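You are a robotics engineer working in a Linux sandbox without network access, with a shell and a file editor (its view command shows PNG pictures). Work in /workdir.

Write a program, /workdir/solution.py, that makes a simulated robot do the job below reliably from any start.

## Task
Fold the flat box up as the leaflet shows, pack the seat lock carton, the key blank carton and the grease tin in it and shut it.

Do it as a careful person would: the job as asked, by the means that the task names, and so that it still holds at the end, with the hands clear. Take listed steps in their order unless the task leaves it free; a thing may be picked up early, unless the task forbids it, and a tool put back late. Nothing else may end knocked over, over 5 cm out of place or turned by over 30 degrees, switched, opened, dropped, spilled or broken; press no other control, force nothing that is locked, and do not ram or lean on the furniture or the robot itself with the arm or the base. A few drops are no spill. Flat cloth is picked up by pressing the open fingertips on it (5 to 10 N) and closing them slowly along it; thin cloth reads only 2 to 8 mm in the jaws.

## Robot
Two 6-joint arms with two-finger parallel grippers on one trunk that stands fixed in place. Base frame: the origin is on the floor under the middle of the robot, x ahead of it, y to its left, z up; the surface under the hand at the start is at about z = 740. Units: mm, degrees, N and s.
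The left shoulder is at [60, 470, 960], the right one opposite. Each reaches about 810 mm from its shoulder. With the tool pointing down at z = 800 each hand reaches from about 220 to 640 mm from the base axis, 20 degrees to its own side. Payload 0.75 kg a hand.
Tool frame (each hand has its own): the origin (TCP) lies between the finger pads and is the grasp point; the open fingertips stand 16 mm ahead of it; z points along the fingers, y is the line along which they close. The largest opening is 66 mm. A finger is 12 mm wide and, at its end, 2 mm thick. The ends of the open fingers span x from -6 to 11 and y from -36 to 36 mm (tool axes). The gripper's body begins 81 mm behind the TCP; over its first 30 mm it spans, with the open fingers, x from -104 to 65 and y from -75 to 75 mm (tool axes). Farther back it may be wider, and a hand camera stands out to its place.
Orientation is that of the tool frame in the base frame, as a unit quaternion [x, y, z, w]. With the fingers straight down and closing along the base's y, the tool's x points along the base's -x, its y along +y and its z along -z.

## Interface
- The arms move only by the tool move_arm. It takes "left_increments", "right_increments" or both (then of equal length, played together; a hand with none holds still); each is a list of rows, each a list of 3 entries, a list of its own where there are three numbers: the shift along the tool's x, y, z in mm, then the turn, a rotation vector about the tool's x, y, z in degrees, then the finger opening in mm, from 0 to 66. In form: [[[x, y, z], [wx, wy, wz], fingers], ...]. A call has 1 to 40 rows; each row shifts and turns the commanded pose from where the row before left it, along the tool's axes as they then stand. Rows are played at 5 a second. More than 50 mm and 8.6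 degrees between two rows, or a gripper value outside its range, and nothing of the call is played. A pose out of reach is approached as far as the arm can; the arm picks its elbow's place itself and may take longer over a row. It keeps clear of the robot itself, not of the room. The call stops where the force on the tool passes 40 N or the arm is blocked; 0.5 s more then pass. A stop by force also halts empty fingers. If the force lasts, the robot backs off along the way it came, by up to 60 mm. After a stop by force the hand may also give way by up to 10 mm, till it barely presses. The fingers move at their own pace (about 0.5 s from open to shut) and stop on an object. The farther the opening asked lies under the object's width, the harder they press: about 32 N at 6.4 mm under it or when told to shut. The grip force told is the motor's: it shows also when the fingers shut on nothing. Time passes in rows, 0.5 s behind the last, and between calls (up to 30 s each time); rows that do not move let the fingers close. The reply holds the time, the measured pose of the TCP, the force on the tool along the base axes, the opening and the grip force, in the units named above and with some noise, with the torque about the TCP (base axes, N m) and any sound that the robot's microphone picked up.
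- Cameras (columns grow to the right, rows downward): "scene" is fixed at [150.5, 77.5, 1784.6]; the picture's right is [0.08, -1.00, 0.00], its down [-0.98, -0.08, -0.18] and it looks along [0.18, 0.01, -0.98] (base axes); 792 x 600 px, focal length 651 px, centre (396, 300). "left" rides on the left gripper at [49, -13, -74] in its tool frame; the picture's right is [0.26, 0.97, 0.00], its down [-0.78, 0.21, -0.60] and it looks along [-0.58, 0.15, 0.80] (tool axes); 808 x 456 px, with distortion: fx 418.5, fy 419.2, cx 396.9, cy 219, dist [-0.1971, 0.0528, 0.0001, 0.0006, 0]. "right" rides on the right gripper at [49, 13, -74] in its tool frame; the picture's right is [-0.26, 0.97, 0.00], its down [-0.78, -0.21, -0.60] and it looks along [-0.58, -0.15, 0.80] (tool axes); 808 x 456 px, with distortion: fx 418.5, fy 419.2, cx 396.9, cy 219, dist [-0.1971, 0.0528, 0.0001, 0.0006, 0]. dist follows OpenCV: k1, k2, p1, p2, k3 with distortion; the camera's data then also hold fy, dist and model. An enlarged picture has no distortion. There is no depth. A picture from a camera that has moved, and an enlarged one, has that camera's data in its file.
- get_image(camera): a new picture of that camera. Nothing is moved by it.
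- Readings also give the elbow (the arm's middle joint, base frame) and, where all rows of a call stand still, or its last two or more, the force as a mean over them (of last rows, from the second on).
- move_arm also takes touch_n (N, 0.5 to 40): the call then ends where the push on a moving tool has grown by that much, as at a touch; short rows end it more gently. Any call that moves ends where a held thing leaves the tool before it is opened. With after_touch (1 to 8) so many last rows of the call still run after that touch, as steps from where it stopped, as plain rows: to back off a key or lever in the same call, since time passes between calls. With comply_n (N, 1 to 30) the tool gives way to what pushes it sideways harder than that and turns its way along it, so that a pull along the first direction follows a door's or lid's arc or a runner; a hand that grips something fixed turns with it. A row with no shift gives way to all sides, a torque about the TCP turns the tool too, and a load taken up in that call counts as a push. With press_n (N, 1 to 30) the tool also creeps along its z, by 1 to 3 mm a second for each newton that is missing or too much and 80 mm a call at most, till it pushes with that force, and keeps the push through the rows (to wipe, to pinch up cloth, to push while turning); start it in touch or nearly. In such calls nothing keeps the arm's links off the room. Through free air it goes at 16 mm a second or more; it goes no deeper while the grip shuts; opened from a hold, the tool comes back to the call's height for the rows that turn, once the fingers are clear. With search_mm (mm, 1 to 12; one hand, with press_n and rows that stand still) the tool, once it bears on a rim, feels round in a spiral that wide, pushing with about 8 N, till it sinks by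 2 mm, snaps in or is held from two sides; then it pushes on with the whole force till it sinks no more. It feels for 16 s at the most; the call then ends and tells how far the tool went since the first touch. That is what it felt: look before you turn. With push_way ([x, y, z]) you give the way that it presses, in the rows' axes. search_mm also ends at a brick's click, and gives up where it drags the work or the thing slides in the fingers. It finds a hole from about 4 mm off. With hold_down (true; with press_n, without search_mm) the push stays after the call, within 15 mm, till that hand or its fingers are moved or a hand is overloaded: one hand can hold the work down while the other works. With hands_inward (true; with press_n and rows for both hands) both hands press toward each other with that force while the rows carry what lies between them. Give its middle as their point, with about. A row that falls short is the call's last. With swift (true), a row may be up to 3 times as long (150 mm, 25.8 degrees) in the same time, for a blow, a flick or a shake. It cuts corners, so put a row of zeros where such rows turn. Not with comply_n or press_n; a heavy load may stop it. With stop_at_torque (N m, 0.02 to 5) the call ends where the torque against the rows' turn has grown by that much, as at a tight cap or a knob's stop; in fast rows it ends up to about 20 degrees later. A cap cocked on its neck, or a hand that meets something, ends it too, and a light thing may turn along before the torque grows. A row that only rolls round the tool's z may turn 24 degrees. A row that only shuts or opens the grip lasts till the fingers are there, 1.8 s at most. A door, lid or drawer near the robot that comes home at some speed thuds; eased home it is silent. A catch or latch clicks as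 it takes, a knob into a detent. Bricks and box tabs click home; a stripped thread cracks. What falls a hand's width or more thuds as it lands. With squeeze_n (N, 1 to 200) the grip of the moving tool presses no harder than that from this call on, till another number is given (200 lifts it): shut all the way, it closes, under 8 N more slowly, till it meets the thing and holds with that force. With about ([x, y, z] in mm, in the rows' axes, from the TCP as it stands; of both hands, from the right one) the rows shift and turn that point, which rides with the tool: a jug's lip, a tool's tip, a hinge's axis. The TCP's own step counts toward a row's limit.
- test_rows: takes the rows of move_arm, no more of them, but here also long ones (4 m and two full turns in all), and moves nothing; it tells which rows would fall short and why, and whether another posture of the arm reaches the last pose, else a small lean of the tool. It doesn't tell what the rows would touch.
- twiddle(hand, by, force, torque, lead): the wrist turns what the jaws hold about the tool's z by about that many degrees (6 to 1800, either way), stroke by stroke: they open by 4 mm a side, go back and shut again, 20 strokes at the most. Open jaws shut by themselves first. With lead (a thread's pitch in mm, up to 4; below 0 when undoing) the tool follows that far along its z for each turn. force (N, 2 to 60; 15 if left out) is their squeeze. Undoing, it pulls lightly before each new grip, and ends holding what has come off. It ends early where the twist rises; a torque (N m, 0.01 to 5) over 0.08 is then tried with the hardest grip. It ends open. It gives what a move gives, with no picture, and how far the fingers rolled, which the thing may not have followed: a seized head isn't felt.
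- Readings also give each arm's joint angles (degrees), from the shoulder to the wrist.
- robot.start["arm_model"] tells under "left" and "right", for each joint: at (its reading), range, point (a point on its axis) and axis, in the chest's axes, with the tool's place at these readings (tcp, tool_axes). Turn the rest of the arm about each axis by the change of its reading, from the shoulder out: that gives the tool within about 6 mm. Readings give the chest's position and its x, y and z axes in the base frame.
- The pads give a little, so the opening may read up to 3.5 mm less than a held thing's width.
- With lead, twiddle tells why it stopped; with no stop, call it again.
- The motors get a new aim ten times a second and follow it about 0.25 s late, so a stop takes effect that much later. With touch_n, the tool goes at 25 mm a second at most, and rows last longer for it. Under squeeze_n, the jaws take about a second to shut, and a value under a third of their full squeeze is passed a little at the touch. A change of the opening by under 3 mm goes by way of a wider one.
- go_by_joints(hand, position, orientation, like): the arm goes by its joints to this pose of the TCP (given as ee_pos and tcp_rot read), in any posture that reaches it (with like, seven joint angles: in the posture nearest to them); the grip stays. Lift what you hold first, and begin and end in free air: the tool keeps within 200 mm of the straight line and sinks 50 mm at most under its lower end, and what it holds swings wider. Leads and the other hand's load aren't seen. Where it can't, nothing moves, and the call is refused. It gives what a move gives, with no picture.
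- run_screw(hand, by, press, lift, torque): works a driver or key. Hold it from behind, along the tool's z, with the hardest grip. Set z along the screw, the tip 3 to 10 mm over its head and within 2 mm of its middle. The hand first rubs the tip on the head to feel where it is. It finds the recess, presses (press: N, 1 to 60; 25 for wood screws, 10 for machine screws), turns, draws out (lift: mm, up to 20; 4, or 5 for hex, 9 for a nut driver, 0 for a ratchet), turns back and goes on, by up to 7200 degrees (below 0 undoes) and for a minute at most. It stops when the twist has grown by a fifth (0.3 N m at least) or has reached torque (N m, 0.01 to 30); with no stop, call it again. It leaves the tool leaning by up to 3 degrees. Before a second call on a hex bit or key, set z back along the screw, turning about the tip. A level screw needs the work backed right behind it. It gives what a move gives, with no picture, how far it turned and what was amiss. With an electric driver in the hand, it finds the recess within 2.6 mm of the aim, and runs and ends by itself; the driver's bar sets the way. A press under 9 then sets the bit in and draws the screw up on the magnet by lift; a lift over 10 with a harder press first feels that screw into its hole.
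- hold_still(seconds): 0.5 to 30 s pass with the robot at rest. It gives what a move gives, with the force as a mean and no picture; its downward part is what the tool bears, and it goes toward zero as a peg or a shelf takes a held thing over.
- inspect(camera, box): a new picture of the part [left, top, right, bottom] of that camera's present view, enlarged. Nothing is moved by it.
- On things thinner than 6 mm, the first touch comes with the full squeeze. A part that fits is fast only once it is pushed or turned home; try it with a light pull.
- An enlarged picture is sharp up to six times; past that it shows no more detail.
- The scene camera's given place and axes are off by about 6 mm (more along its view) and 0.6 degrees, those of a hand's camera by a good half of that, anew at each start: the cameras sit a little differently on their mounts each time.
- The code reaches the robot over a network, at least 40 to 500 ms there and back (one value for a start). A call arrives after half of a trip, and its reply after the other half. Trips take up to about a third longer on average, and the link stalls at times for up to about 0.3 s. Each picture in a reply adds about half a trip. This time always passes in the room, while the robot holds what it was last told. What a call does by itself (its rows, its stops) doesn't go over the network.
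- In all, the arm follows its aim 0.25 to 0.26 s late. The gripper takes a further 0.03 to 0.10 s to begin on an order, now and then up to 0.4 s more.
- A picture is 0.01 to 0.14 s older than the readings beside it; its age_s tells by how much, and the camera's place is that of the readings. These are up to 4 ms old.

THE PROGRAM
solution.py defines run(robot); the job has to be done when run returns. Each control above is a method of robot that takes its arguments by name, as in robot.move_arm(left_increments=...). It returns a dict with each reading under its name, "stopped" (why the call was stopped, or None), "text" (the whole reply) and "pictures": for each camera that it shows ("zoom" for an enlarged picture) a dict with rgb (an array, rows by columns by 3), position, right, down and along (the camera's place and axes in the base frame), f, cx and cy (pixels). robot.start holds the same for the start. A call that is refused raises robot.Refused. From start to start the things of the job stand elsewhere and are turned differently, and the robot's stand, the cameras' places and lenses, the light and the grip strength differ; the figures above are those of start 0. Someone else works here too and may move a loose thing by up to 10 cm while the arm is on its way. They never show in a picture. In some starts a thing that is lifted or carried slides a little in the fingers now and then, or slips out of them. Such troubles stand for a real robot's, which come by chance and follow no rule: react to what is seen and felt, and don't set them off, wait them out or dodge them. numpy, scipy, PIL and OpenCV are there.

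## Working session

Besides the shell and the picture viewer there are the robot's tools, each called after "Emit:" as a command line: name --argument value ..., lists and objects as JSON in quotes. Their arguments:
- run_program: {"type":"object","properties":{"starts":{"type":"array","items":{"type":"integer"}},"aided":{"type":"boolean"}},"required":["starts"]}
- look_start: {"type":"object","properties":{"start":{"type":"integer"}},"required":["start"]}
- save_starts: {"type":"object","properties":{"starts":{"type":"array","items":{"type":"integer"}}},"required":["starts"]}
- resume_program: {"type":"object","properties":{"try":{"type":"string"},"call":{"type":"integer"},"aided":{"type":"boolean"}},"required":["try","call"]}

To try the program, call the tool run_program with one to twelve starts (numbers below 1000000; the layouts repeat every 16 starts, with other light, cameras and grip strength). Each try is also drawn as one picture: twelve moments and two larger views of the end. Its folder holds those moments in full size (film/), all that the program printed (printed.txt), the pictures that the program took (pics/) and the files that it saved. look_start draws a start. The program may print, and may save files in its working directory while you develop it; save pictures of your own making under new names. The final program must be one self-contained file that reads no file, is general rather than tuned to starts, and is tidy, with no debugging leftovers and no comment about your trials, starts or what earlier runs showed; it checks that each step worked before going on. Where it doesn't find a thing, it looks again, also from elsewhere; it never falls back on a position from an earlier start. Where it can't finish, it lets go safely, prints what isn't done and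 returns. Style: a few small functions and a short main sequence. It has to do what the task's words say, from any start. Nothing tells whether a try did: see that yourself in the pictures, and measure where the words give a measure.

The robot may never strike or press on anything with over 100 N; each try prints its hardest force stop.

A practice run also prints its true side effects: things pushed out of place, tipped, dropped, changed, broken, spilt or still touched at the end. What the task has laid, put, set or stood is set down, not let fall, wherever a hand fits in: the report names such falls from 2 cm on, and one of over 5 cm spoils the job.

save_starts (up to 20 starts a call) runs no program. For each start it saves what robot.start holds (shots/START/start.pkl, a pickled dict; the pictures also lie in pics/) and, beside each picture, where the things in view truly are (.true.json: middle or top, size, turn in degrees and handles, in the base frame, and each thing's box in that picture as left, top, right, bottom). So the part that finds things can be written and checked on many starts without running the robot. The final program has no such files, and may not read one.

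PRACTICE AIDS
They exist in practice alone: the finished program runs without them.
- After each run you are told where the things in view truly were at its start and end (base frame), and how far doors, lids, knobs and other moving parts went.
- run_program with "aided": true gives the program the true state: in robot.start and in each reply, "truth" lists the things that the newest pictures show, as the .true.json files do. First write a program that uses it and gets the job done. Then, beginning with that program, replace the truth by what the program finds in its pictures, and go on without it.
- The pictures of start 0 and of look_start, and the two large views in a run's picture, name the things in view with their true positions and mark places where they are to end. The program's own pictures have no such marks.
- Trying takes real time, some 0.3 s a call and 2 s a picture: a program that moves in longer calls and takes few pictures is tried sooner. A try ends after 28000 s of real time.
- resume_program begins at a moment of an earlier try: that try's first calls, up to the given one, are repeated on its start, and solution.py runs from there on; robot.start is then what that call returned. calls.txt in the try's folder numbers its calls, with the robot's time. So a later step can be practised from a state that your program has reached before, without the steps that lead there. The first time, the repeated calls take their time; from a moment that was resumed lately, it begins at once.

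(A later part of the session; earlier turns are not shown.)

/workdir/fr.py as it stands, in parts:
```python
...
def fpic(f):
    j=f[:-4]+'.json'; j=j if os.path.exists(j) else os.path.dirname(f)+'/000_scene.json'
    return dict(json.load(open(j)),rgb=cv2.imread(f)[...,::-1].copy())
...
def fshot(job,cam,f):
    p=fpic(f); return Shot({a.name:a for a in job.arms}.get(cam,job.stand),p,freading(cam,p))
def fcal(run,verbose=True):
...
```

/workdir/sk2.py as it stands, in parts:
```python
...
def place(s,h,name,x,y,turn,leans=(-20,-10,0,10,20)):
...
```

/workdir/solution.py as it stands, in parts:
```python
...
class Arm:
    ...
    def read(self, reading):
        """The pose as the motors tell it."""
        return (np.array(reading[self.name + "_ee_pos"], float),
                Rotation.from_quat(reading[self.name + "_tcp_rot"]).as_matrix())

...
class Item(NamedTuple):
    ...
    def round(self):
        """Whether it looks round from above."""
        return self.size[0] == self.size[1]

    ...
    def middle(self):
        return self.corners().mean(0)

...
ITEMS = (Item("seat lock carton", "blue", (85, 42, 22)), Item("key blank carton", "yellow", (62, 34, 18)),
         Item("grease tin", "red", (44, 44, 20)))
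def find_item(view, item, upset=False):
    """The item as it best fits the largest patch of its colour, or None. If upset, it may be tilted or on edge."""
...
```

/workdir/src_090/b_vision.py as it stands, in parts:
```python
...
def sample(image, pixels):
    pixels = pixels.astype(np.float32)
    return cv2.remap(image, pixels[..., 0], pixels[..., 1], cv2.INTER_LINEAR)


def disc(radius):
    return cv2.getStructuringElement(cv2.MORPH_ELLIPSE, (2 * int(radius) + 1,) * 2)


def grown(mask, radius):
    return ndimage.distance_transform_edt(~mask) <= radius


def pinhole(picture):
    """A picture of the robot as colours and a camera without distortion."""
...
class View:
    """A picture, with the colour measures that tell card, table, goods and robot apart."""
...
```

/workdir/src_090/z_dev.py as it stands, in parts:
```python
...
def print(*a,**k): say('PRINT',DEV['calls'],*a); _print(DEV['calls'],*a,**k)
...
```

View /workdir/runs/090_start231/film.png

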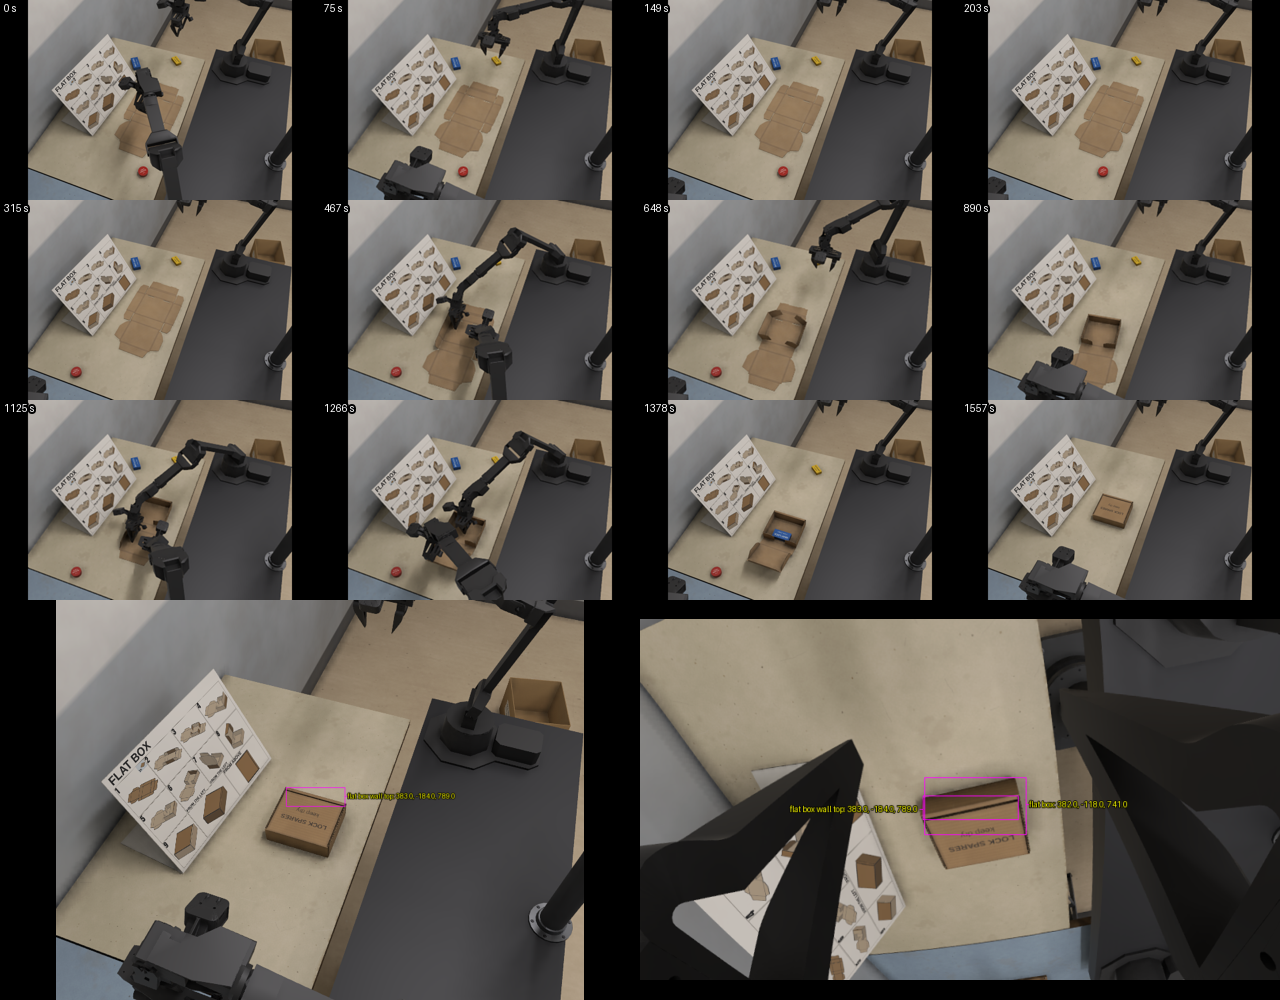

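View /workdir/runs/090_start232/film.png

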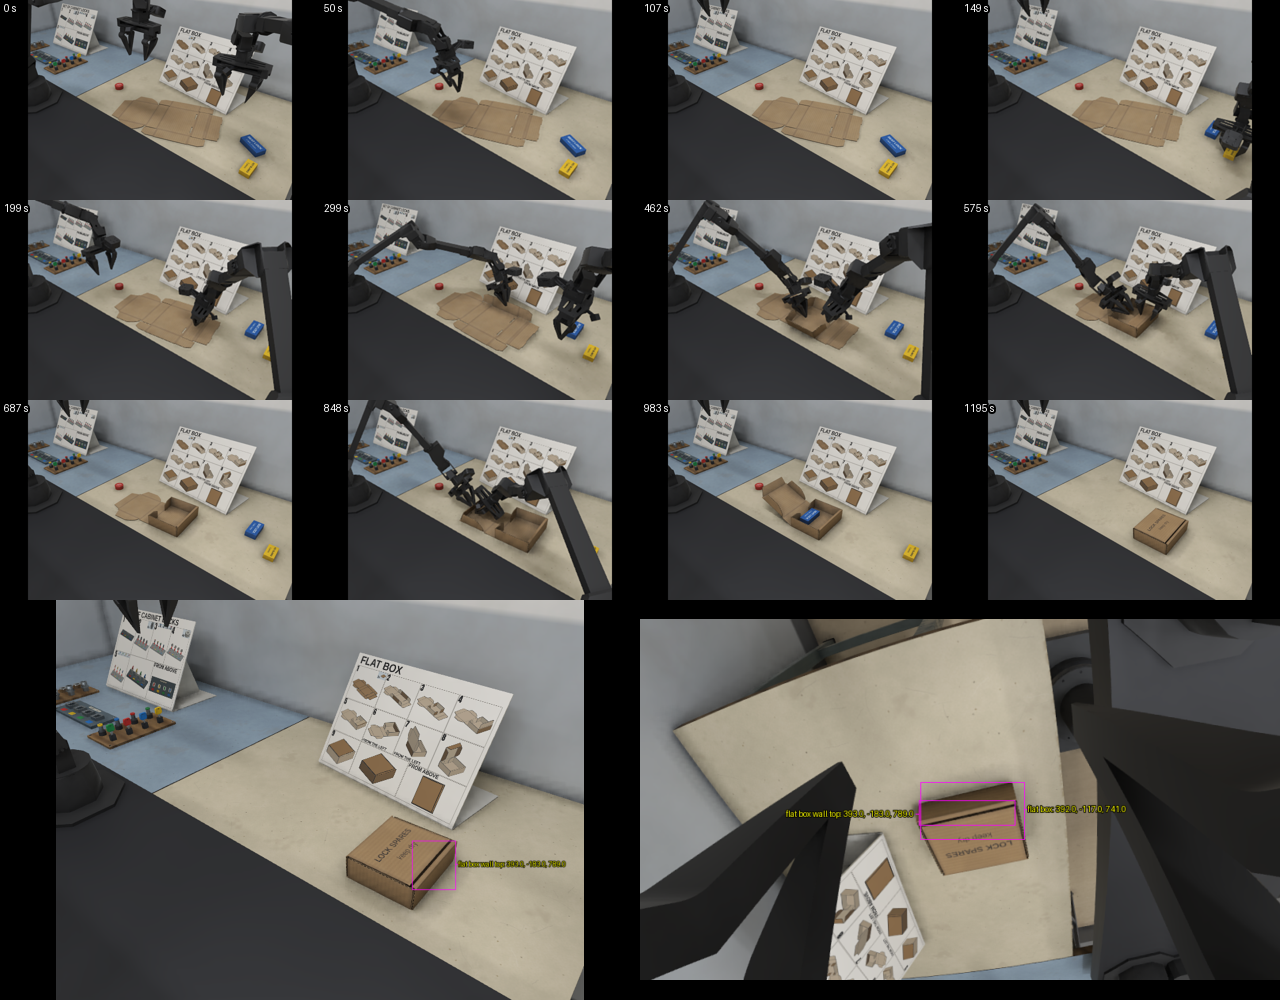

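```bash
cd /workdir && cat t29.py; sed -n 1,80p fr.py; sed -n 1,140p runs/090_start231/calls.txt | cut -c1-110 | awk 'NR>40' | head -100
```

```text
exec(open('fr.py').read())
import time
run=sys.argv[1]; it=[i for i in ITEMS if i.name.startswith(sys.argv[3])][0]
job,S,rest=fcal(run,False); print(job.box.state)
f_=lambda i:i and f"{'EDGE' if i.on_edge else 'flat'} mid{i.middle.round()} z{i.place[2]:.0f} yaw{i.yaw%180:.0f} tilt{np.round(i.tilt[:2])}"
for n,cam,f in rest[-int(sys.argv[2]):]:
    if cam=='zoom': continue
    sh=fshot(job,cam,f); t=time.time(); u=find_item(sh,it,True); print(n,cam,sh.camera.place.round(),f_(find_item(sh,it)),'|',f_(u),f'{time.time()-t:.1f}s')
# replay helpers for runs of the final build (pictures + json only)
exec(open('dv.py').read())
_S=pickle.load(open('shots/0/start.pkl','rb'))
def _mount(n):
    p=_S['pictures'][n]; P=np.array(_S[n+'_ee_pos'],float); A=Rotation.from_quat(_S[n+'_tcp_rot']).as_matrix()
    C=Rotation.from_matrix(np.stack([p[k] for k in ('right','down','along')],1)).as_matrix(); return A.T@(np.array(p['position'])-P),A.T@C
MOUNT={n:_mount(n) for n in ('left','right')}
def fpics(run):
    d=sorted(glob.glob(f'runs/{run}*'),key=len)[0]; out=[]
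    for f in sorted(glob.glob(d+'/pics/*.png'),key=lambda f:int(os.path.basename(f).split('_')[0])):
        n,cam=os.path.basename(f)[:-4].split('_'); out.append((int(n),cam,f))
    return out
def fpic(f):
    j=f[:-4]+'.json'; j=j if os.path.exists(j) else os.path.dirname(f)+'/000_scene.json'
    return dict(json.load(open(j)),rgb=cv2.imread(f)[...,::-1].copy())
def freading(cam,p):
    if cam not in MOUNT: return {}
    t,R=MOUNT[cam]; A=Rotation.from_matrix(np.stack([p[k] for k in ('right','down','along')],1)).as_matrix()@R.T
    return {cam+'_ee_pos':np.array(p['position'])-A@t,cam+'_tcp_rot':Rotation.from_matrix(A).as_quat(),cam+'_width':66}
def fjob(run):
    P=fpics(run); job=Job.__new__(Job); job.stand=Stand(); rd={}
    for n,cam,f in P[:3]: rd.update(freading(cam,fpic(f)))
    job.arms=[Arm(n,rd) for n in ('left','right')]; job.scene=pinhole(fpic([f for n,c,f in P if c=='scene'][0])); job.locked=set(); job.packed=set(); job.holder=None
    return job,P[3:]
def fshot(job,cam,f):
    p=fpic(f); return Shot({a.name:a for a in job.arms}.get(cam,job.stand),p,freading(cam,p))
def fcal(run,verbose=True):
    job,P=fjob(run); it=iter(P)
    job.survey=lambda:(fshot(job,*x[1:]) for x in it); job.close_up=lambda:fshot(job,*next(it)[1:])
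    find_blank(job)
    if verbose: print('blank',job.box.lid,job.box.state)
    S={}; sight(job,job.close_up(),S,(16,8,4))
    for n,cam,f in it:
        sh=fshot(job,cam,f)
        if cam=='zoom': last=(cam,f); break
        sight(job,sh,S,(16,8,4))
    for scale in (10,1,1):
        job.box=adjust(S,job.box,scale); S={s:find_edges(s,job.box,4) for s in S}
    sh=fshot(job,*last); S[sh]=find_edges(sh,job.box,4)
    if verbose:
        print(job.box.state); print([(s.mount.name[0],len(e.chosen),int((abs(e.misses(s.camera,job.box))<1.5).sum())) for s,e in S.items()])
        for m in (job.stand,*job.arms): print(m.name,m.error.round(1))
    return job,S,list(it)
41 74.7 s move_arm
42 74.8 s get_image
43 77.6 s move_arm
44 77.7 s get_image
45 81.7 s move_arm
46 81.8 s get_image
47 85.5 s move_arm
48 85.6 s get_image
49 89.1 s move_arm
50 89.2 s get_image
51 92.0 s move_arm
52 92.2 s get_image
53 96.7 s move_arm
54 100.6 s inspect
55 102.9 s move_arm
56 103.0 s get_image
57 105.3 s move_arm
58 107.6 s move_arm
59 107.7 s get_image
60 110.0 s move_arm
61 114.7 s move_arm
62 116.1 s move_arm
63 116.2 s get_image
64 117.7 s move_arm
65 118.9 s move_arm
66 123.2 s move_arm
67 123.3 s inspect
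68 123.5 s get_image
69 123.7 s get_image
70 126.9 s move_arm
71 129.1 s move_arm
72 129.2 s get_image
73 131.5 s move_arm
74 133.8 s move_arm
75 133.9 s get_image
76 136.2 s move_arm
77 140.9 s move_arm
78 142.3 s move_arm
79 142.4 s get_image
80 147.1 s move_arm
81 149.4 s move_arm
82 149.5 s get_image
83 151.8 s move_arm
84 156.8 s move_arm
85 158.0 s move_arm
86 158.1 s get_image
87 159.2 s move_arm
88 160.4 s move_arm
89 165.0 s move_arm
90 165.2 s inspect
91 165.3 s get_image
92 165.5 s get_image
93 168.8 s move_arm
94 171.1 s move_arm
95 171.2 s get_image
96 173.4 s move_arm
97 175.9 s move_arm
98 176.1 s get_image
99 178.3 s move_arm
100 183.1 s move_arm
101 184.6 s move_arm
102 184.7 s get_image
103 186.4 s move_arm
104 187.6 s move_arm
105 191.8 s move_arm
106 192.0 s inspect
107 192.2 s get_image
108 192.4 s get_image
109 195.6 s move_arm
110 197.9 s move_arm
111 198.0 s get_image
112 200.2 s move_arm
113 202.6 s move_arm
114 202.7 s get_image
115 204.9 s move_arm
116 209.7 s move_arm
117 211.1 s move_arm
118 211.2 s get_image
119 216.4 s move_arm
120 218.6 s move_arm
121 218.8 s get_image
122 221.0 s move_arm
123 225.4 s move_arm
124 226.7 s move_arm
125 226.8 s get_image
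126 227.9 s move_arm
127 229.1 s move_arm
128 233.5 s move_arm
129 233.6 s inspect
130 233.8 s get_image
131 234.0 s get_image
132 237.3 s move_arm
133 239.5 s move_arm
134 239.7 s get_image
135 241.9 s move_arm
136 244.2 s move_arm
137 244.3 s get_image
138 246.6 s move_arm
139 251.3 s move_arm
140 252.8 s move_arm
```

```bash
cd /workdir && cat > t33.py <<'E'
import sys,glob
from PIL import Image,ImageDraw
run=sys.argv[1]
ds=sorted(glob.glob(f'runs/{run}_start*'))
W,H=420,318
im=Image.new('RGB',(W*4,H*((len(ds)+3)//4)))
for i,d in enumerate(ds):
    f=sorted(glob.glob(d+'/film/*.png'))[-1]
    p=Image.open(f).convert('RGB').resize((W,H),Image.LANCZOS); ImageDraw.Draw(p).text((4,4),d[-3:],fill=(255,255,0))
    im.paste(p,(W*(i%4),H*(i//4)))
im.save('pics/ends.png')
E
python3 t33.py 090
```

```text
(no output)
```

View /workdir/pics/ends.png

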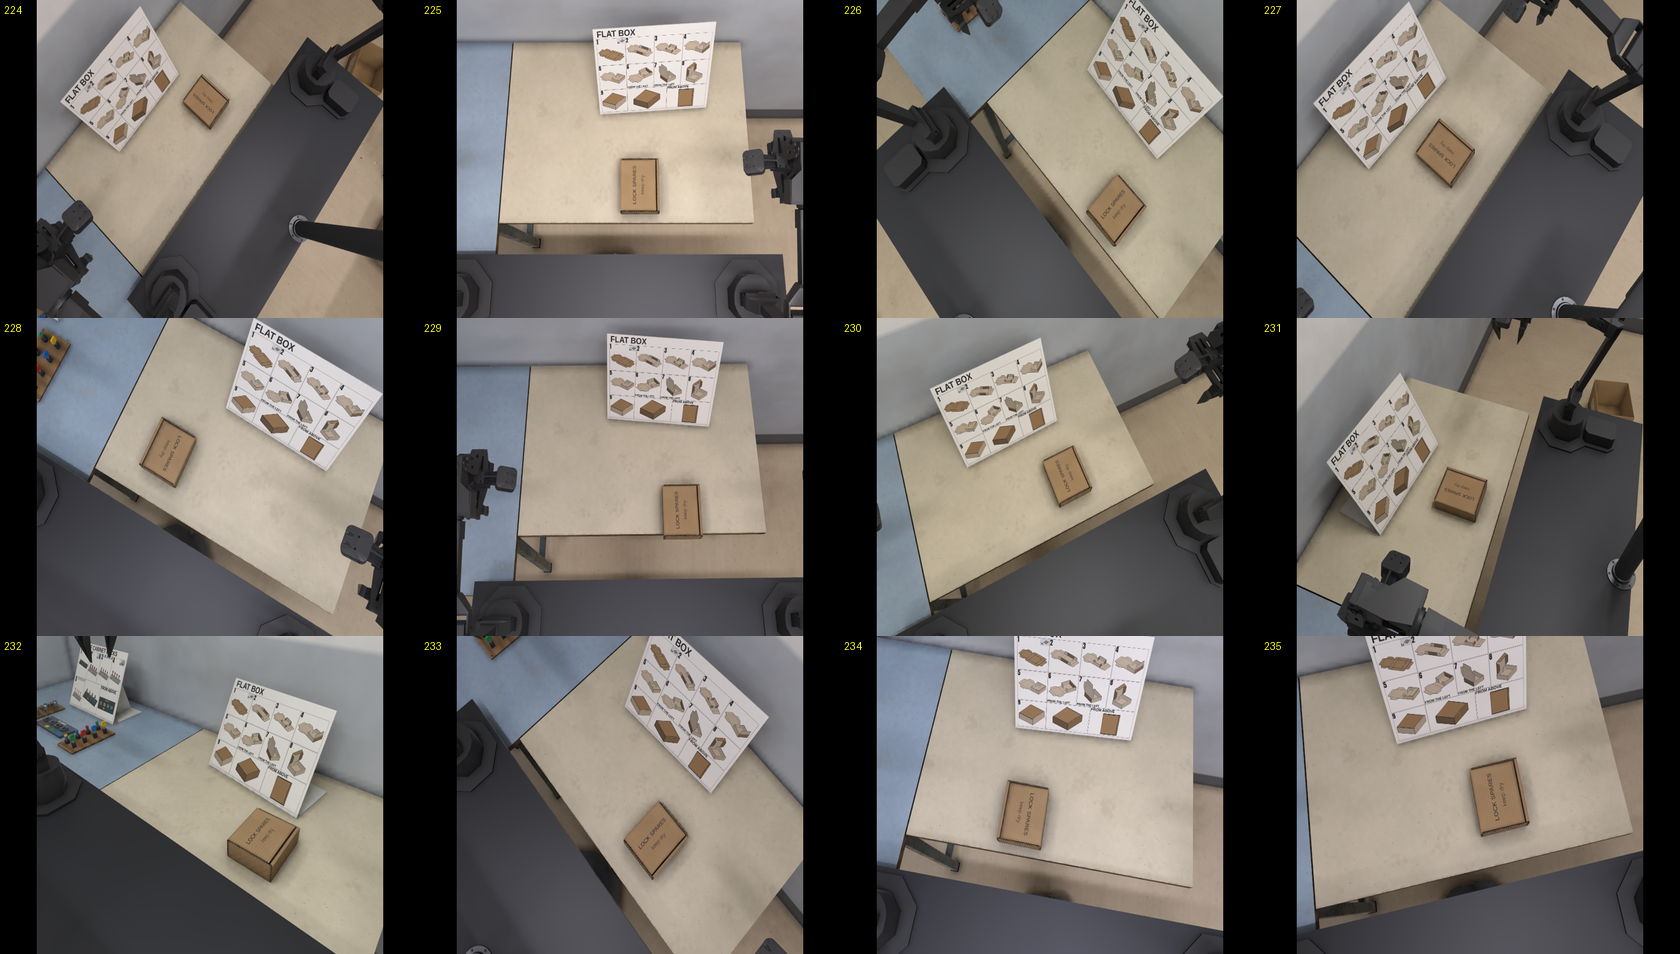

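```bash
cd /workdir && ls runs/090_start231/pics | grep png | sort -n | sed -n 20,60p | tr '\n' ' '; cat > t34.py <<'E'
exec(open('fr.py').read())
run='090_start231'
job,S,rest=fcal(run,False); print(job.box.state)
it=[i for i in ITEMS if 'tin' in i.name][0]
f_=lambda i:i and f"{'EDGE' if i.on_edge else 'flat'} mid{i.middle.round()} z{i.place[2]:.0f} yaw{i.yaw%180:.0f} tilt{np.round(i.tilt[:2])}"
for n,cam,f in rest[:36]:
    if cam!='left': continue
    sh=fshot(job,cam,f); print(n,cam,sh.camera.place.round(),f_(find_item(sh,it)),'|',f_(find_item(sh,it,True)))
E
python3 t34.py; grep -n "def find_item" -A38 solution.py; grep -n "def close_in" -A42 solution.py
```

```text
048_right.png 050_right.png 053_right.png 055_right.png 058_right.png 060_right.png 063_right.png 065_right.png 068_zoom.png 071_scene.png 074_scene.png 079_left.png 084_zoom.png 085_left.png 086_right.png 089_scene.png 092_scene.png 097_left.png 100_scene.png 105_left.png 109_zoom.png 110_left.png 111_right.png 115_scene.png 118_scene.png 122_left.png 127_zoom.png 128_left.png 129_right.png 133_scene.png 136_scene.png 140_left.png 144_scene.png 148_left.png 153_zoom.png 154_left.png 155_right.png 158_scene.png 161_scene.png 165_left.png 169_scene.png {'x': np.float64(396.4388089356948), 'y': np.float64(-153.27152593856943), 'yaw': np.float64(-2.2964728116212516)}
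79 left [234. 183. 917.] None | None
85 left [ 288.  364. 1002.] flat mid[317. 195. 750.] z740 yaw17 tilt[0 0] | flat mid[317. 195. 750.] z740 yaw17 tilt[0 0]
97 left [233. 184. 918.] None | EDGE mid[544.  30. 763.] z740 yaw174 tilt[5. 3.]
105 left [510.  29. 945.] None | None
110 left [ 287.  363. 1003.] flat mid[317. 195. 750.] z740 yaw110 tilt[0 0] | flat mid[317. 195. 750.] z740 yaw110 tilt[0 0]
122 left [233. 184. 916.] None | None
128 left [ 288.  365. 1003.] None | None
140 left [234. 183. 916.] None | EDGE mid[540.  42. 767.] z743 yaw4 tilt[-31.  -7.]
148 left [440. 111. 907.] None | None
154 left [ 287.  362. 1001.] flat mid[316. 195. 750.] z740 yaw14 tilt[0 0] | flat mid[316. 195. 750.] z740 yaw14 tilt[0 0]
165 left [234. 183. 917.] None | EDGE mid[571.  23. 763.] z740 yaw177 tilt[-5.  1.]
173 left [523.  51. 938.] None | None
179 left [ 288.  362. 1002.] flat mid[316. 195. 750.] z740 yaw119 tilt[0 0] | flat mid[316. 195. 750.] z740 yaw119 tilt[0 0]
675:def find_item(view, item, upset=False):
676-    """The item as it best fits the largest patch of its colour, or None. If upset, it may be tilted or on edge."""
677-    length, width, height = sorted(item.size, reverse=True)
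678-    mask = cv2.morphologyEx(np.uint8(view.goods[item.colour]), cv2.MORPH_OPEN, disc(1.1 / view.pixel))
679-    mask = cv2.morphologyEx(mask, cv2.MORPH_CLOSE, disc(max(1, 7 / view.pixel)))
680-    patches = [hull[:, 0] for hull in map(cv2.convexHull, cv2.findContours(mask, cv2.RETR_EXTERNAL, 1)[0])]
681-    grounds = [np.float32(view.camera.on_plane(patch, TABLE + height / 2)[:, :2]) for patch in patches]
682-    areas = [cv2.contourArea(ground) * (abs(ground.mean(0) - (490, 0)) < (300, 640)).all() for ground in grounds]
683-    if max(areas, default=0) < 0.3 * length * width:
684-        return None
685-    patch, (middle, _, slant) = patches[np.argmax(areas)], cv2.minAreaRect(grounds[np.argmax(areas)])
686-    ways = np.transpose(cos_sin(np.arange(0, 360, 10)))
687-    hidden = sample(np.float32(view.robot), (patch[(patch @ ways.T).argmax(0)] + 3 * ways)[None])[0]
688-
689-    def posed(values, size):
690-        return item._replace(size=size, place=values[:3], yaw=values[3], tilt=(*values[5:], 0, 0, 0)[:3])
691-
692-    def beyond(values, size):
693-        outline = view.camera.project(posed(values, size).corners())
694-        return ((outline @ ways.T).max(0) - (patch @ ways.T).max(0) - values[4]) * view.pixel
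695-
696-    def misses(values, size):
697-        """Glare and whatever lies in front take away from the patch, so it may fall short of the outline."""
698-        gaps = beyond(values, size)
699-        gaps = np.where(gaps > 0, np.arctan(gaps) * (1 - 0.6 * hidden), gaps)
700-        return np.r_[gaps, (values[2] - TABLE) / 3, values[4] - 0.7, values[5:] / 25]
701-
702-    flat, on_edge = (length, width, height), (length, height, width)
703-    upsets = list(product((flat, on_edge), 20 * np.transpose(cos_sin(slant + np.arange(0, 360, 90)))))
704-    fits = [(least_squares(misses, [*middle, TABLE, yaw, 0, *tilt], loss="soft_l1", args=[size]), size)
705-            for size, tilt in [(flat, ())] + upsets * upset for yaw in (slant, slant + 90)]
706-    fit, size = min(fits, key=lambda found: (found[0].cost + 4) * len(found[0].x) ** 2)  # a tilt must fit far better
707-    gaps = beyond(fit.x, size)
708-    return posed(fit.x, size) if np.mean(abs(gaps) < 1 + view.pixel) > 0.55 and gaps.min() > -5 else None
709-
710-
711-def off_centre(view, item, direction):
712-    """How far along a direction an item in the fingers lies from where it is thought to be."""
713-    def overlap(shift):
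1058:def close_in(job, item, goals):
1059-    """Plans a transfer and checks it with the hand's camera, till the item is where the plan has it."""
1060-    for _ in range(4):
1061-        plan = plan_transfer(job, item, goals)
1062-        if not plan:
1063-            raise Setback(f"no arm can take the {item.name} there")
1064-        arm, start, end = plan
1065-        job.send({other: waiting(other)[0] for other in job.arms if other is not arm})
1066-        job.travel(arm, peering(start), job.headroom())
1067-        seen = find_item(job.shoot(arm), item, upset=True)
1068-        if not seen or item.on_edge > seen.on_edge:
1069-            raise Setback(f"the {item.name} is gone")
1070-        if seen.on_edge > item.on_edge:
1071-            put_aside(job, seen, PACK_Y)
1072-            raise Setback(f"the {item.name} stood on edge and had to be laid flat")
1073-        swing = 0 if item.round else (seen.yaw - item.yaw + 90) % 180 - 90
1074-        change = turn(seen.tilt) @ turn(swing * Z) @ turn(item.tilt).T
1075-        start = Way(seen.middle + change @ (start.place - item.middle), change @ start.axes, start.width)
1076-        alike = np.linalg.norm(seen.middle - item.middle) < 10 and np.linalg.norm(turn_vector(change)) < 10
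1077-        if alike and not meets_card(job.box, start):
1078-            return seen, arm, start, end
1079-        item = seen
1080-    raise Setback(f"the {item.name} does not lie still")
1081-
1082-
1083-def transfer(job, item, goals):
1084-    """Moves an item to one of some goals. If it cannot get there, it is put back."""
1085-    item, arm, start, end = close_in(job, item, goals)
1086-    job.travel(arm, start, start.place[2] - TABLE + 40, up=start.up)
1087-    held = -6 < job.grip(arm, 0, squeeze=15) - item.size[1] < 3
1088-    if not held or off_centre(job.shoot(arm), item, np.cross(start.axes[:, 1], turn(item.tilt) @ Z)) > 10:
1089-        job.grip(arm, start.width)
1090-        raise Setback(f"missed the {item.name}")
1091-    height = carry_height(job, item, start, end)
1092-    try:
1093-        set_down(job, arm, item, end, height)
1094-    except Setback:
1095-        if item.size[1] - 6 < job.reading[arm.name + "_width"] < item.size[1] + 3:
1096-            set_down(job, arm, item, start, height)
1097-        raise
1098-
1099-
1100-def between(box, goal, share):
```

```bash
cd /workdir && cat > t35.py <<'E'
exec(open('fr.py').read())
run='090_start231'
job,S,rest=fcal(run,False)
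it=[i for i in ITEMS if 'tin' in i.name][0]
out=[]
for n,cam,f in rest:
    if n not in (79,97,128): continue
    sh=fshot(job,cam,f); im=sh.rgb.copy() if hasattr(sh,'rgb') else None
    m=np.uint8(sh.goods[it.colour]); print(n,m.shape,im.shape,sh.pixel)
    b=im.copy(); b[m>0]=(0,255,0); out.append(np.hstack([im,b]))
cv2.imwrite('pics/t35.png',np.vstack(out)[...,::-1].astype(np.uint8))
E
python3 t35.py; grep -n "class Shot" -A75 solution.py
```

```text
79 (456, 808) (456, 808, 3) 0.5850698798134789
97 (456, 808) (456, 808, 3) 0.589278377998041
128 (456, 808) (456, 808, 3) 0.9783638964743623
604:class Shot(View):
605-    """A view from a camera on the stand or on an arm, placed by what is known of that mount's errors."""
606-
607-    def __init__(self, mount, picture, reading):
608-        rgb, self.told = pinhole(picture)
609-        self.mount, self.reading = mount, reading
610-        super().__init__(rgb, self.camera_for(mount.error))
611-
612-    def camera_for(self, error):
613-        return self.mount.true_camera(self.told, self.reading, error)
614-
615-
616-def adjust(sightings, box, scale):
617-    """Fits the mounts' errors and the blank's place to the edges seen in some shots."""
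618-    mounts = list(dict.fromkeys(shot.mount for shot in sightings))
619-    splits = np.cumsum([len(mount.error) for mount in mounts])
620-
621-    def unpack(values):
622-        *errors, place = np.split(values, splits)
623-        return dict(zip(mounts, errors)), box.changed(dict(zip(("x", "y", "yaw"), place)))
624-
625-    def misses(values):
626-        errors, guess = unpack(values)
627-        seen = np.concatenate([edges.misses(shot.camera_for(errors[shot.mount]), guess)
628-                               for shot, edges in sightings.items()])
629-        return np.concatenate([np.arctan(seen / scale) * scale] + [3 * errors[m] / m.DOUBT for m in mounts])
630-
631-    start = np.concatenate([mount.error for mount in mounts] + [[box["x"], box["y"], box["yaw"]]])
632-    errors, box = unpack(least_squares(misses, start, max_nfev=8, x_scale="jac").x)
633-    for shot in sightings:
634-        shot.mount.error = errors[shot.mount]
635-        shot.camera = shot.camera_for(shot.mount.error)
636-    return box
637-
638-
639-# --------------------------------------------------------------------------------------------------- goods
640-
641-class Item(NamedTuple):
642-    """One of the things to pack. Its place lies under its middle, as low as its lowest corner."""
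643-    name: str
644-    colour: str
645-    size: tuple
646-    place: np.ndarray = None
647-    yaw: float = 0.0
648-    tilt: tuple = (0, 0, 0)  # a level rotation vector
649-
650-    @property
651-    def round(self):
652-        """Whether it looks round from above."""
653-        return self.size[0] == self.size[1]
654-
655-    @property
656-    def on_edge(self):
657-        return self.size[2] > self.size[1]
658-
659-    @property
660-    def middle(self):
661-        return self.corners().mean(0)
662-
663-    def corners(self):
664-        cylinder = self.size[0] in self.size[1:]
665-        ring = np.transpose(cos_sin(np.arange(0, 360, 15))) if cylinder else product((-1, 1), repeat=2)
666-        corners = np.array([(x, face, y) if self.on_edge else (x, y, face) for x, y in ring for face in (-1, 1)])
667-        corners = corners * self.size / 2 @ (turn(self.tilt) @ turn(self.yaw * Z)).T
668-        return corners - corners[:, 2].min() * Z + self.place
669-
670-
671-ITEMS = (Item("seat lock carton", "blue", (85, 42, 22)), Item("key blank carton", "yellow", (62, 34, 18)),
672-         Item("grease tin", "red", (44, 44, 20)))
673-
674-
675-def find_item(view, item, upset=False):
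676-    """The item as it best fits the largest patch of its colour, or None. If upset, it may be tilted or on edge."""
677-    length, width, height = sorted(item.size, reverse=True)
678-    mask = cv2.morphologyEx(np.uint8(view.goods[item.colour]), cv2.MORPH_OPEN, disc(1.1 / view.pixel))
679-    mask = cv2.morphologyEx(mask, cv2.MORPH_CLOSE, disc(max(1, 7 / view.pixel)))
```

View /workdir/pics/t35.png

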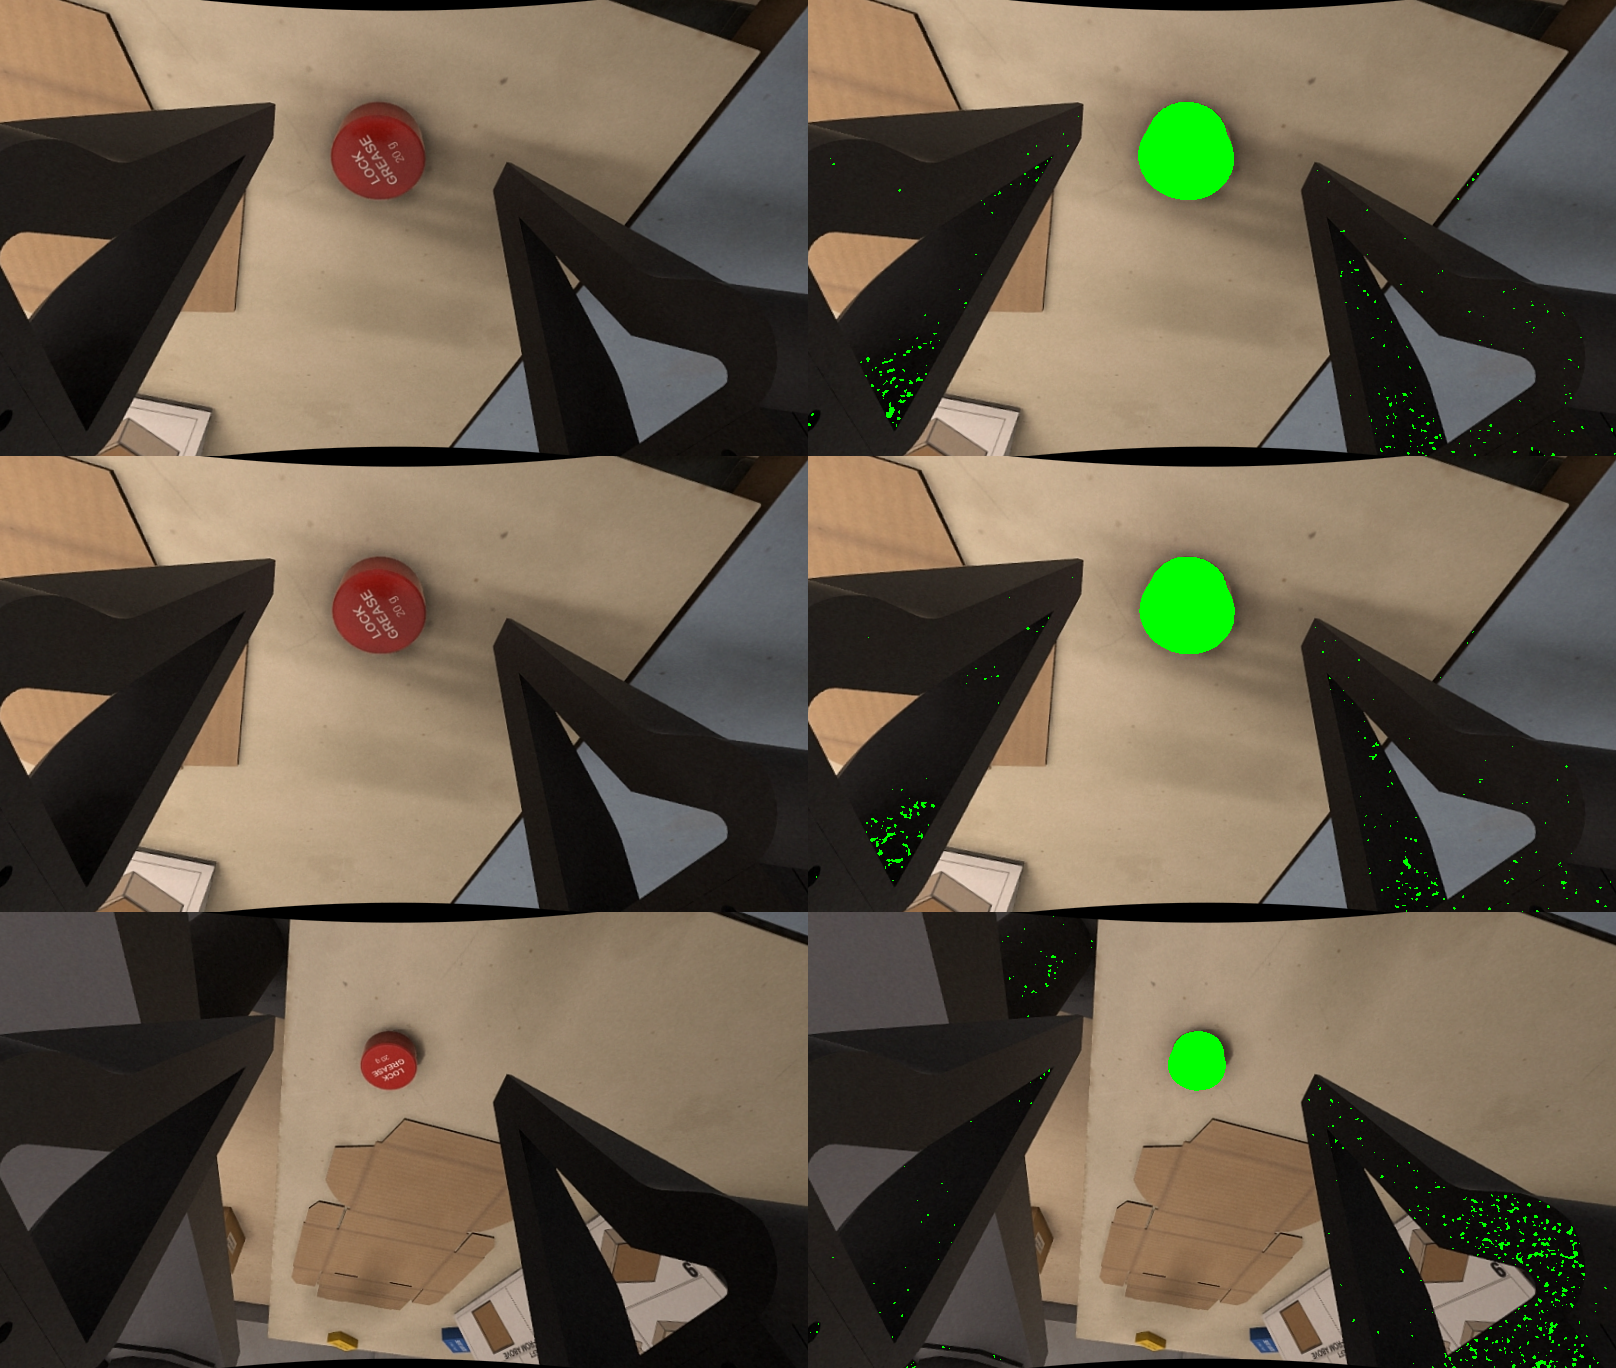

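```bash
cd /workdir && grep -n "class View" -A62 solution.py | cut -c1-130; grep -n "goods\[" solution.py; grep -n "\.goods" solution.py; grep -n "\.robot\b" solution.py
```

```text
441:class View:
442-    """A picture, with the colour measures that tell card, table, goods and robot apart."""
443-
444-    def __init__(self, rgb, camera):
445-        self.rgb, self.camera = rgb, camera
446-        self.pixel = (camera.place[2] - TABLE) / camera.focal / max(0.5, -camera.axes[2, 2])  # mm on the table
447-        self.red, self.green, self.blue = cv2.split(np.log(cv2.GaussianBlur(np.float32(rgb), (0, 0), 0.8) + 4))
448-        self.tan = self.red - self.blue
449-        shade = np.percentile(self.red, 85) - self.red
450-        pink = self.red - 2 * self.green + self.blue  # alike for card and table
451-        self.goods = {"red": (pink - np.median(pink[shade < 0.65]) > 0.2) & (self.red - self.green > 0.2),
452-                      "blue": self.tan < -0.5,
453-                      "yellow": (self.green - self.blue > 0.62) & (self.red - self.green < 0.4)}
454-        goods = cv2.morphologyEx(np.any(list(self.goods.values()), 0).astype(np.uint8), cv2.MORPH_OPEN, disc(1))
455-        grey = self.tan < np.percentile(self.tan[shade < 0.65], 30) + 0.05
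456-        robot = (shade > np.where(grey, 0.65, 1.2)) & (goods == 0)
457-        self.robot = cv2.dilate(cv2.morphologyEx(robot.astype(np.uint8), cv2.MORPH_OPEN, disc(3)), disc(3)) > 0
458-        self.clear = ~self.robot & (cv2.dilate(goods, disc(3)) == 0)
459-
460-    def from_above(self):
461-        """The table as this camera would show it if it looked straight down, at 4 mm a pixel."""
462-        place = self.camera.place
463-        centre = (np.array([640, 760]) - place[1::-1]) / 4
464-        camera = Camera(place, np.stack([-Y, -X, -Z], 1), (place[2] - TABLE) / 4, centre)
465-        pixels = np.moveaxis(np.mgrid[:170, :320][::-1], 0, -1)
466-        smooth = cv2.GaussianBlur(self.rgb, (0, 0), max(0.3, 1.2 / self.pixel))
467-        return View(sample(smooth, self.camera.project(camera.on_plane(pixels, TABLE))), camera)
468-
469-    def covered(self, solids):
470-        """The pixels that some convex solids cover."""
471-        mask = np.zeros(self.tan.shape, np.uint8)
472-        for corners in solids:
473-            cv2.fillConvexPoly(mask, cv2.convexHull(np.int32(16 * self.camera.project(corners))), 1, shift=4)
474-        return mask > 0
475-
476-    def cardness(self, box):
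477-        """From 1 on card to -1 on the table, whose colour is taken from round the box; 0 where it is hidden."""
478-        inside = self.covered(box.slabs())
479-        ring = grown(inside, 50 / self.pixel) & ~inside & self.clear
480-        level = np.percentile(self.tan[ring if ring.any() else self.clear], 40)
481-        return np.float32(np.clip((self.tan - level - 0.11) / 0.06, -1, 1) * self.clear)
482-
483-    def flutes(self):
484-        """High along the dark cut edges of raised card."""
485-        lines = cv2.morphologyEx(self.red, cv2.MORPH_BLACKHAT, disc(max(2, 3 / self.pixel)))
486-        lines = cv2.GaussianBlur(lines, (0, 0), 1.2 / self.pixel)
487-        return np.float32((np.clip(lines / 0.2, 0, 1) - 0.25) * self.clear)
488-
489-
490-def locate(views, box, swing):
491-    """Searches the table for the box's outline, turned by up to `swing`. Gives the best match and its share."""
492-    tops = [view.from_above() for view in views]
493-    maps = [cv2.copyMakeBorder(top.cardness(box), *[80] * 4, cv2.BORDER_CONSTANT) for top in tops]
494-    shifts = 4.0 * np.stack([np.mgrid[80:-81:-1, 80:-81:-1][axis] for axis in (0, 1)], -1)
495-    best = -np.inf, box
496-    for spin in np.arange(-swing, swing + 1, 3):
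497-        guess = box.changed({"yaw": box["yaw"] + spin})
498-        score = area = 0
499-        for top, cardness in zip(tops, maps):
500-            inside = top.covered(guess.slabs())
501-            score = score + cv2.matchTemplate(cardness, np.float32(2.0 * inside - grown(inside, 6)), cv2.TM_CCORR)
502-            area += grown(inside, 6).sum()
503-        score = score / area - 2e-4 * (np.linalg.norm(shifts, axis=-1) + 2 * abs(spin)) * (swing < 90)
678:    mask = cv2.morphologyEx(np.uint8(view.goods[item.colour]), cv2.MORPH_OPEN, disc(1.1 / view.pixel))
715:        return (expected & view.goods[item.colour]).sum() / (1 + (expected | view.goods[item.colour]).sum())
451:        self.goods = {"red": (pink - np.median(pink[shade < 0.65]) > 0.2) & (self.red - self.green > 0.2),
454:        goods = cv2.morphologyEx(np.any(list(self.goods.values()), 0).astype(np.uint8), cv2.MORPH_OPEN, disc(1))
678:    mask = cv2.morphologyEx(np.uint8(view.goods[item.colour]), cv2.MORPH_OPEN, disc(1.1 / view.pixel))
715:        return (expected & view.goods[item.colour]).sum() / (1 + (expected | view.goods[item.colour]).sum())
223:        self.robot, self.reading = robot, robot.start
236:        self.reading = self.ask(self.robot.move_arm, **increments, **options)
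270:        self.reading = self.ask(self.robot.go_by_joints, hand=arm.name, like=posture.tolist(),
457:        self.robot = cv2.dilate(cv2.morphologyEx(robot.astype(np.uint8), cv2.MORPH_OPEN, disc(3)), disc(3)) > 0
458:        self.clear = ~self.robot & (cv2.dilate(goods, disc(3)) == 0)
687:    hidden = sample(np.float32(view.robot), (patch[(patch @ ways.T).argmax(0)] + 3 * ways)[None])[0]
714:        expected = view.covered([item.corners() + shift * direction]) & ~view.robot
845:        return Shot(mount, self.ask(self.robot.get_image, camera=mount.name)["pictures"][mount.name], self.reading)
859:                             self.robot.get_image)
874:        return self.overview(self.box.rim()[0], self.robot.inspect, box=part)
```

```bash
cd /workdir && cat > t36.py <<'E'
exec(open('fr.py').read())
import random
random.seed(1)
for d in sorted(glob.glob('runs/090_start*')+glob.glob('runs/087_start*')):
    fs=[f for f in glob.glob(d+'/pics/*.png') if 'left' in f or 'right' in f]
    solid={c:[] for c in ('red','blue','yellow')}; speck=[]
    for f in random.sample(fs,min(len(fs),14)):
        rgb,cam=pinhole(fpic(f)); v=View(rgb,cam)
        sm=cv2.GaussianBlur(np.float32(rgb),(0,0),0.8); ch=sm.max(2)-sm.min(2)
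        for c,m in v.goods.items():
            o=cv2.morphologyEx(np.uint8(m),cv2.MORPH_OPEN,disc(6))>0
            solid[c]+=list(ch[o][::5]); speck+=list(ch[m&~grown(o,8)&(sm.max(2)<35)])
    print(d[-12:],{c:np.percentile(s,[0.2,2,50]).round().tolist() for c,s in solid.items() if s},'speck',len(speck),np.percentile(speck or [0],[50,95,99.5]).round())
E
time python3 t36.py
```

```text
087_start212 {'red': [33.0, 39.0, 89.0], 'blue': [15.0, 17.0, 79.0], 'yellow': [21.0, 37.0, 75.0]} speck 520 [ 4. 14. 19.]
087_start213 {'red': [36.0, 38.0, 69.0], 'blue': [14.0, 26.0, 93.0], 'yellow': [48.0, 53.0, 93.0]} speck 112 [3. 6. 8.]
087_start214 {'red': [19.0, 33.0, 75.0], 'blue': [22.0, 29.0, 83.0], 'yellow': [42.0, 49.0, 91.0]} speck 204 [2. 4. 9.]
087_start215 {'red': [22.0, 35.0, 76.0], 'blue': [20.0, 32.0, 64.0], 'yellow': [10.0, 51.0, 115.0]} speck 256 [3. 4. 8.]
087_start216 {'red': [7.0, 15.0, 66.0], 'blue': [14.0, 21.0, 83.0], 'yellow': [28.0, 41.0, 103.0]} speck 1288 [3. 5. 8.]
087_start217 {'red': [7.0, 27.0, 61.0], 'blue': [13.0, 20.0, 65.0], 'yellow': [25.0, 45.0, 96.0]} speck 400 [ 3. 12. 19.]
087_start218 {'red': [22.0, 35.0, 71.0], 'blue': [14.0, 16.0, 90.0], 'yellow': [23.0, 37.0, 98.0]} speck 19 [ 5. 13. 19.]
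087_start219 {'red': [34.0, 45.0, 96.0], 'blue': [19.0, 25.0, 101.0], 'yellow': [40.0, 46.0, 138.0]} speck 16 [3. 7. 8.]
087_start220 {'red': [30.0, 37.0, 76.0], 'blue': [11.0, 14.0, 59.0], 'yellow': [27.0, 45.0, 120.0]} speck 12091 [ 4.  7. 13.]
087_start221 {'red': [10.0, 12.0, 75.0], 'blue': [18.0, 23.0, 77.0], 'yellow': [34.0, 44.0, 99.0]} speck 3222 [ 5. 13. 22.]
087_start222 {'red': [40.0, 47.0, 96.0], 'blue': [23.0, 29.0, 89.0], 'yellow': [52.0, 58.0, 127.0]} speck 255 [ 4. 22. 24.]
087_start223 {'red': [11.0, 32.0, 66.0], 'blue': [7.0, 28.0, 55.0], 'yellow': [35.0, 49.0, 99.0]} speck 150 [ 3.  5. 11.]
090_start224 {'red': [15.0, 40.0, 93.0], 'blue': [14.0, 19.0, 97.0], 'yellow': [20.0, 35.0, 129.0]} speck 21 [ 7. 24. 26.]
090_start225 {'red': [38.0, 49.0, 112.0], 'blue': [20.0, 25.0, 95.0], 'yellow': [32.0, 40.0, 129.0]} speck 559 [ 4.  7. 20.]
090_start226 {'red': [6.0, 7.0, 73.0], 'blue': [13.0, 21.0, 87.0], 'yellow': [21.0, 38.0, 121.0]} speck 1748 [ 5. 13. 18.]
090_start227 {'red': [6.0, 8.0, 77.0], 'blue': [13.0, 19.0, 71.0], 'yellow': [30.0, 42.0, 111.0]} speck 468 [ 6. 11. 22.]
090_start228 {'red': [14.0, 37.0, 87.0], 'blue': [16.0, 24.0, 99.0], 'yellow': [21.0, 48.0, 72.0]} speck 342 [ 4. 10. 21.]
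090_start229 {'red': [23.0, 31.0, 78.0], 'blue': [12.0, 17.0, 79.0], 'yellow': [22.0, 26.0, 93.0]} speck 10 [5. 8. 9.]
090_start230 {'red': [8.0, 9.0, 70.0], 'blue': [10.0, 25.0, 61.0], 'yellow': [25.0, 31.0, 108.0]} speck 528 [ 9. 16. 20.]
090_start231 {'red': [30.0, 38.0, 72.0], 'blue': [13.0, 16.0, 37.0], 'yellow': [45.0, 62.0, 111.0]} speck 23499 [4. 7. 9.]
090_start232 {'red': [20.0, 34.0, 70.0], 'blue': [14.0, 28.0, 94.0], 'yellow': [28.0, 45.0, 117.0]} speck 17 [11. 19. 20.]
090_start233 {'red': [28.0, 38.0, 79.0], 'blue': [8.0, 26.0, 57.0], 'yellow': [38.0, 48.0, 85.0]} speck 7 [ 2. 16. 22.]
090_start234 {'red': [39.0, 46.0, 75.0], 'blue': [30.0, 36.0, 82.0], 'yellow': [56.0, 74.0, 148.0]} speck 512 [ 4.  7. 22.]
090_start235 {'red': [13.0, 39.0, 89.0], 'blue': [14.0, 18.0, 90.0], 'yellow': [24.0, 28.0, 98.0]} speck 81 [ 3. 17. 21.]
real	0m36.185s
user	0m35.748s
sys	0m0.915s
```

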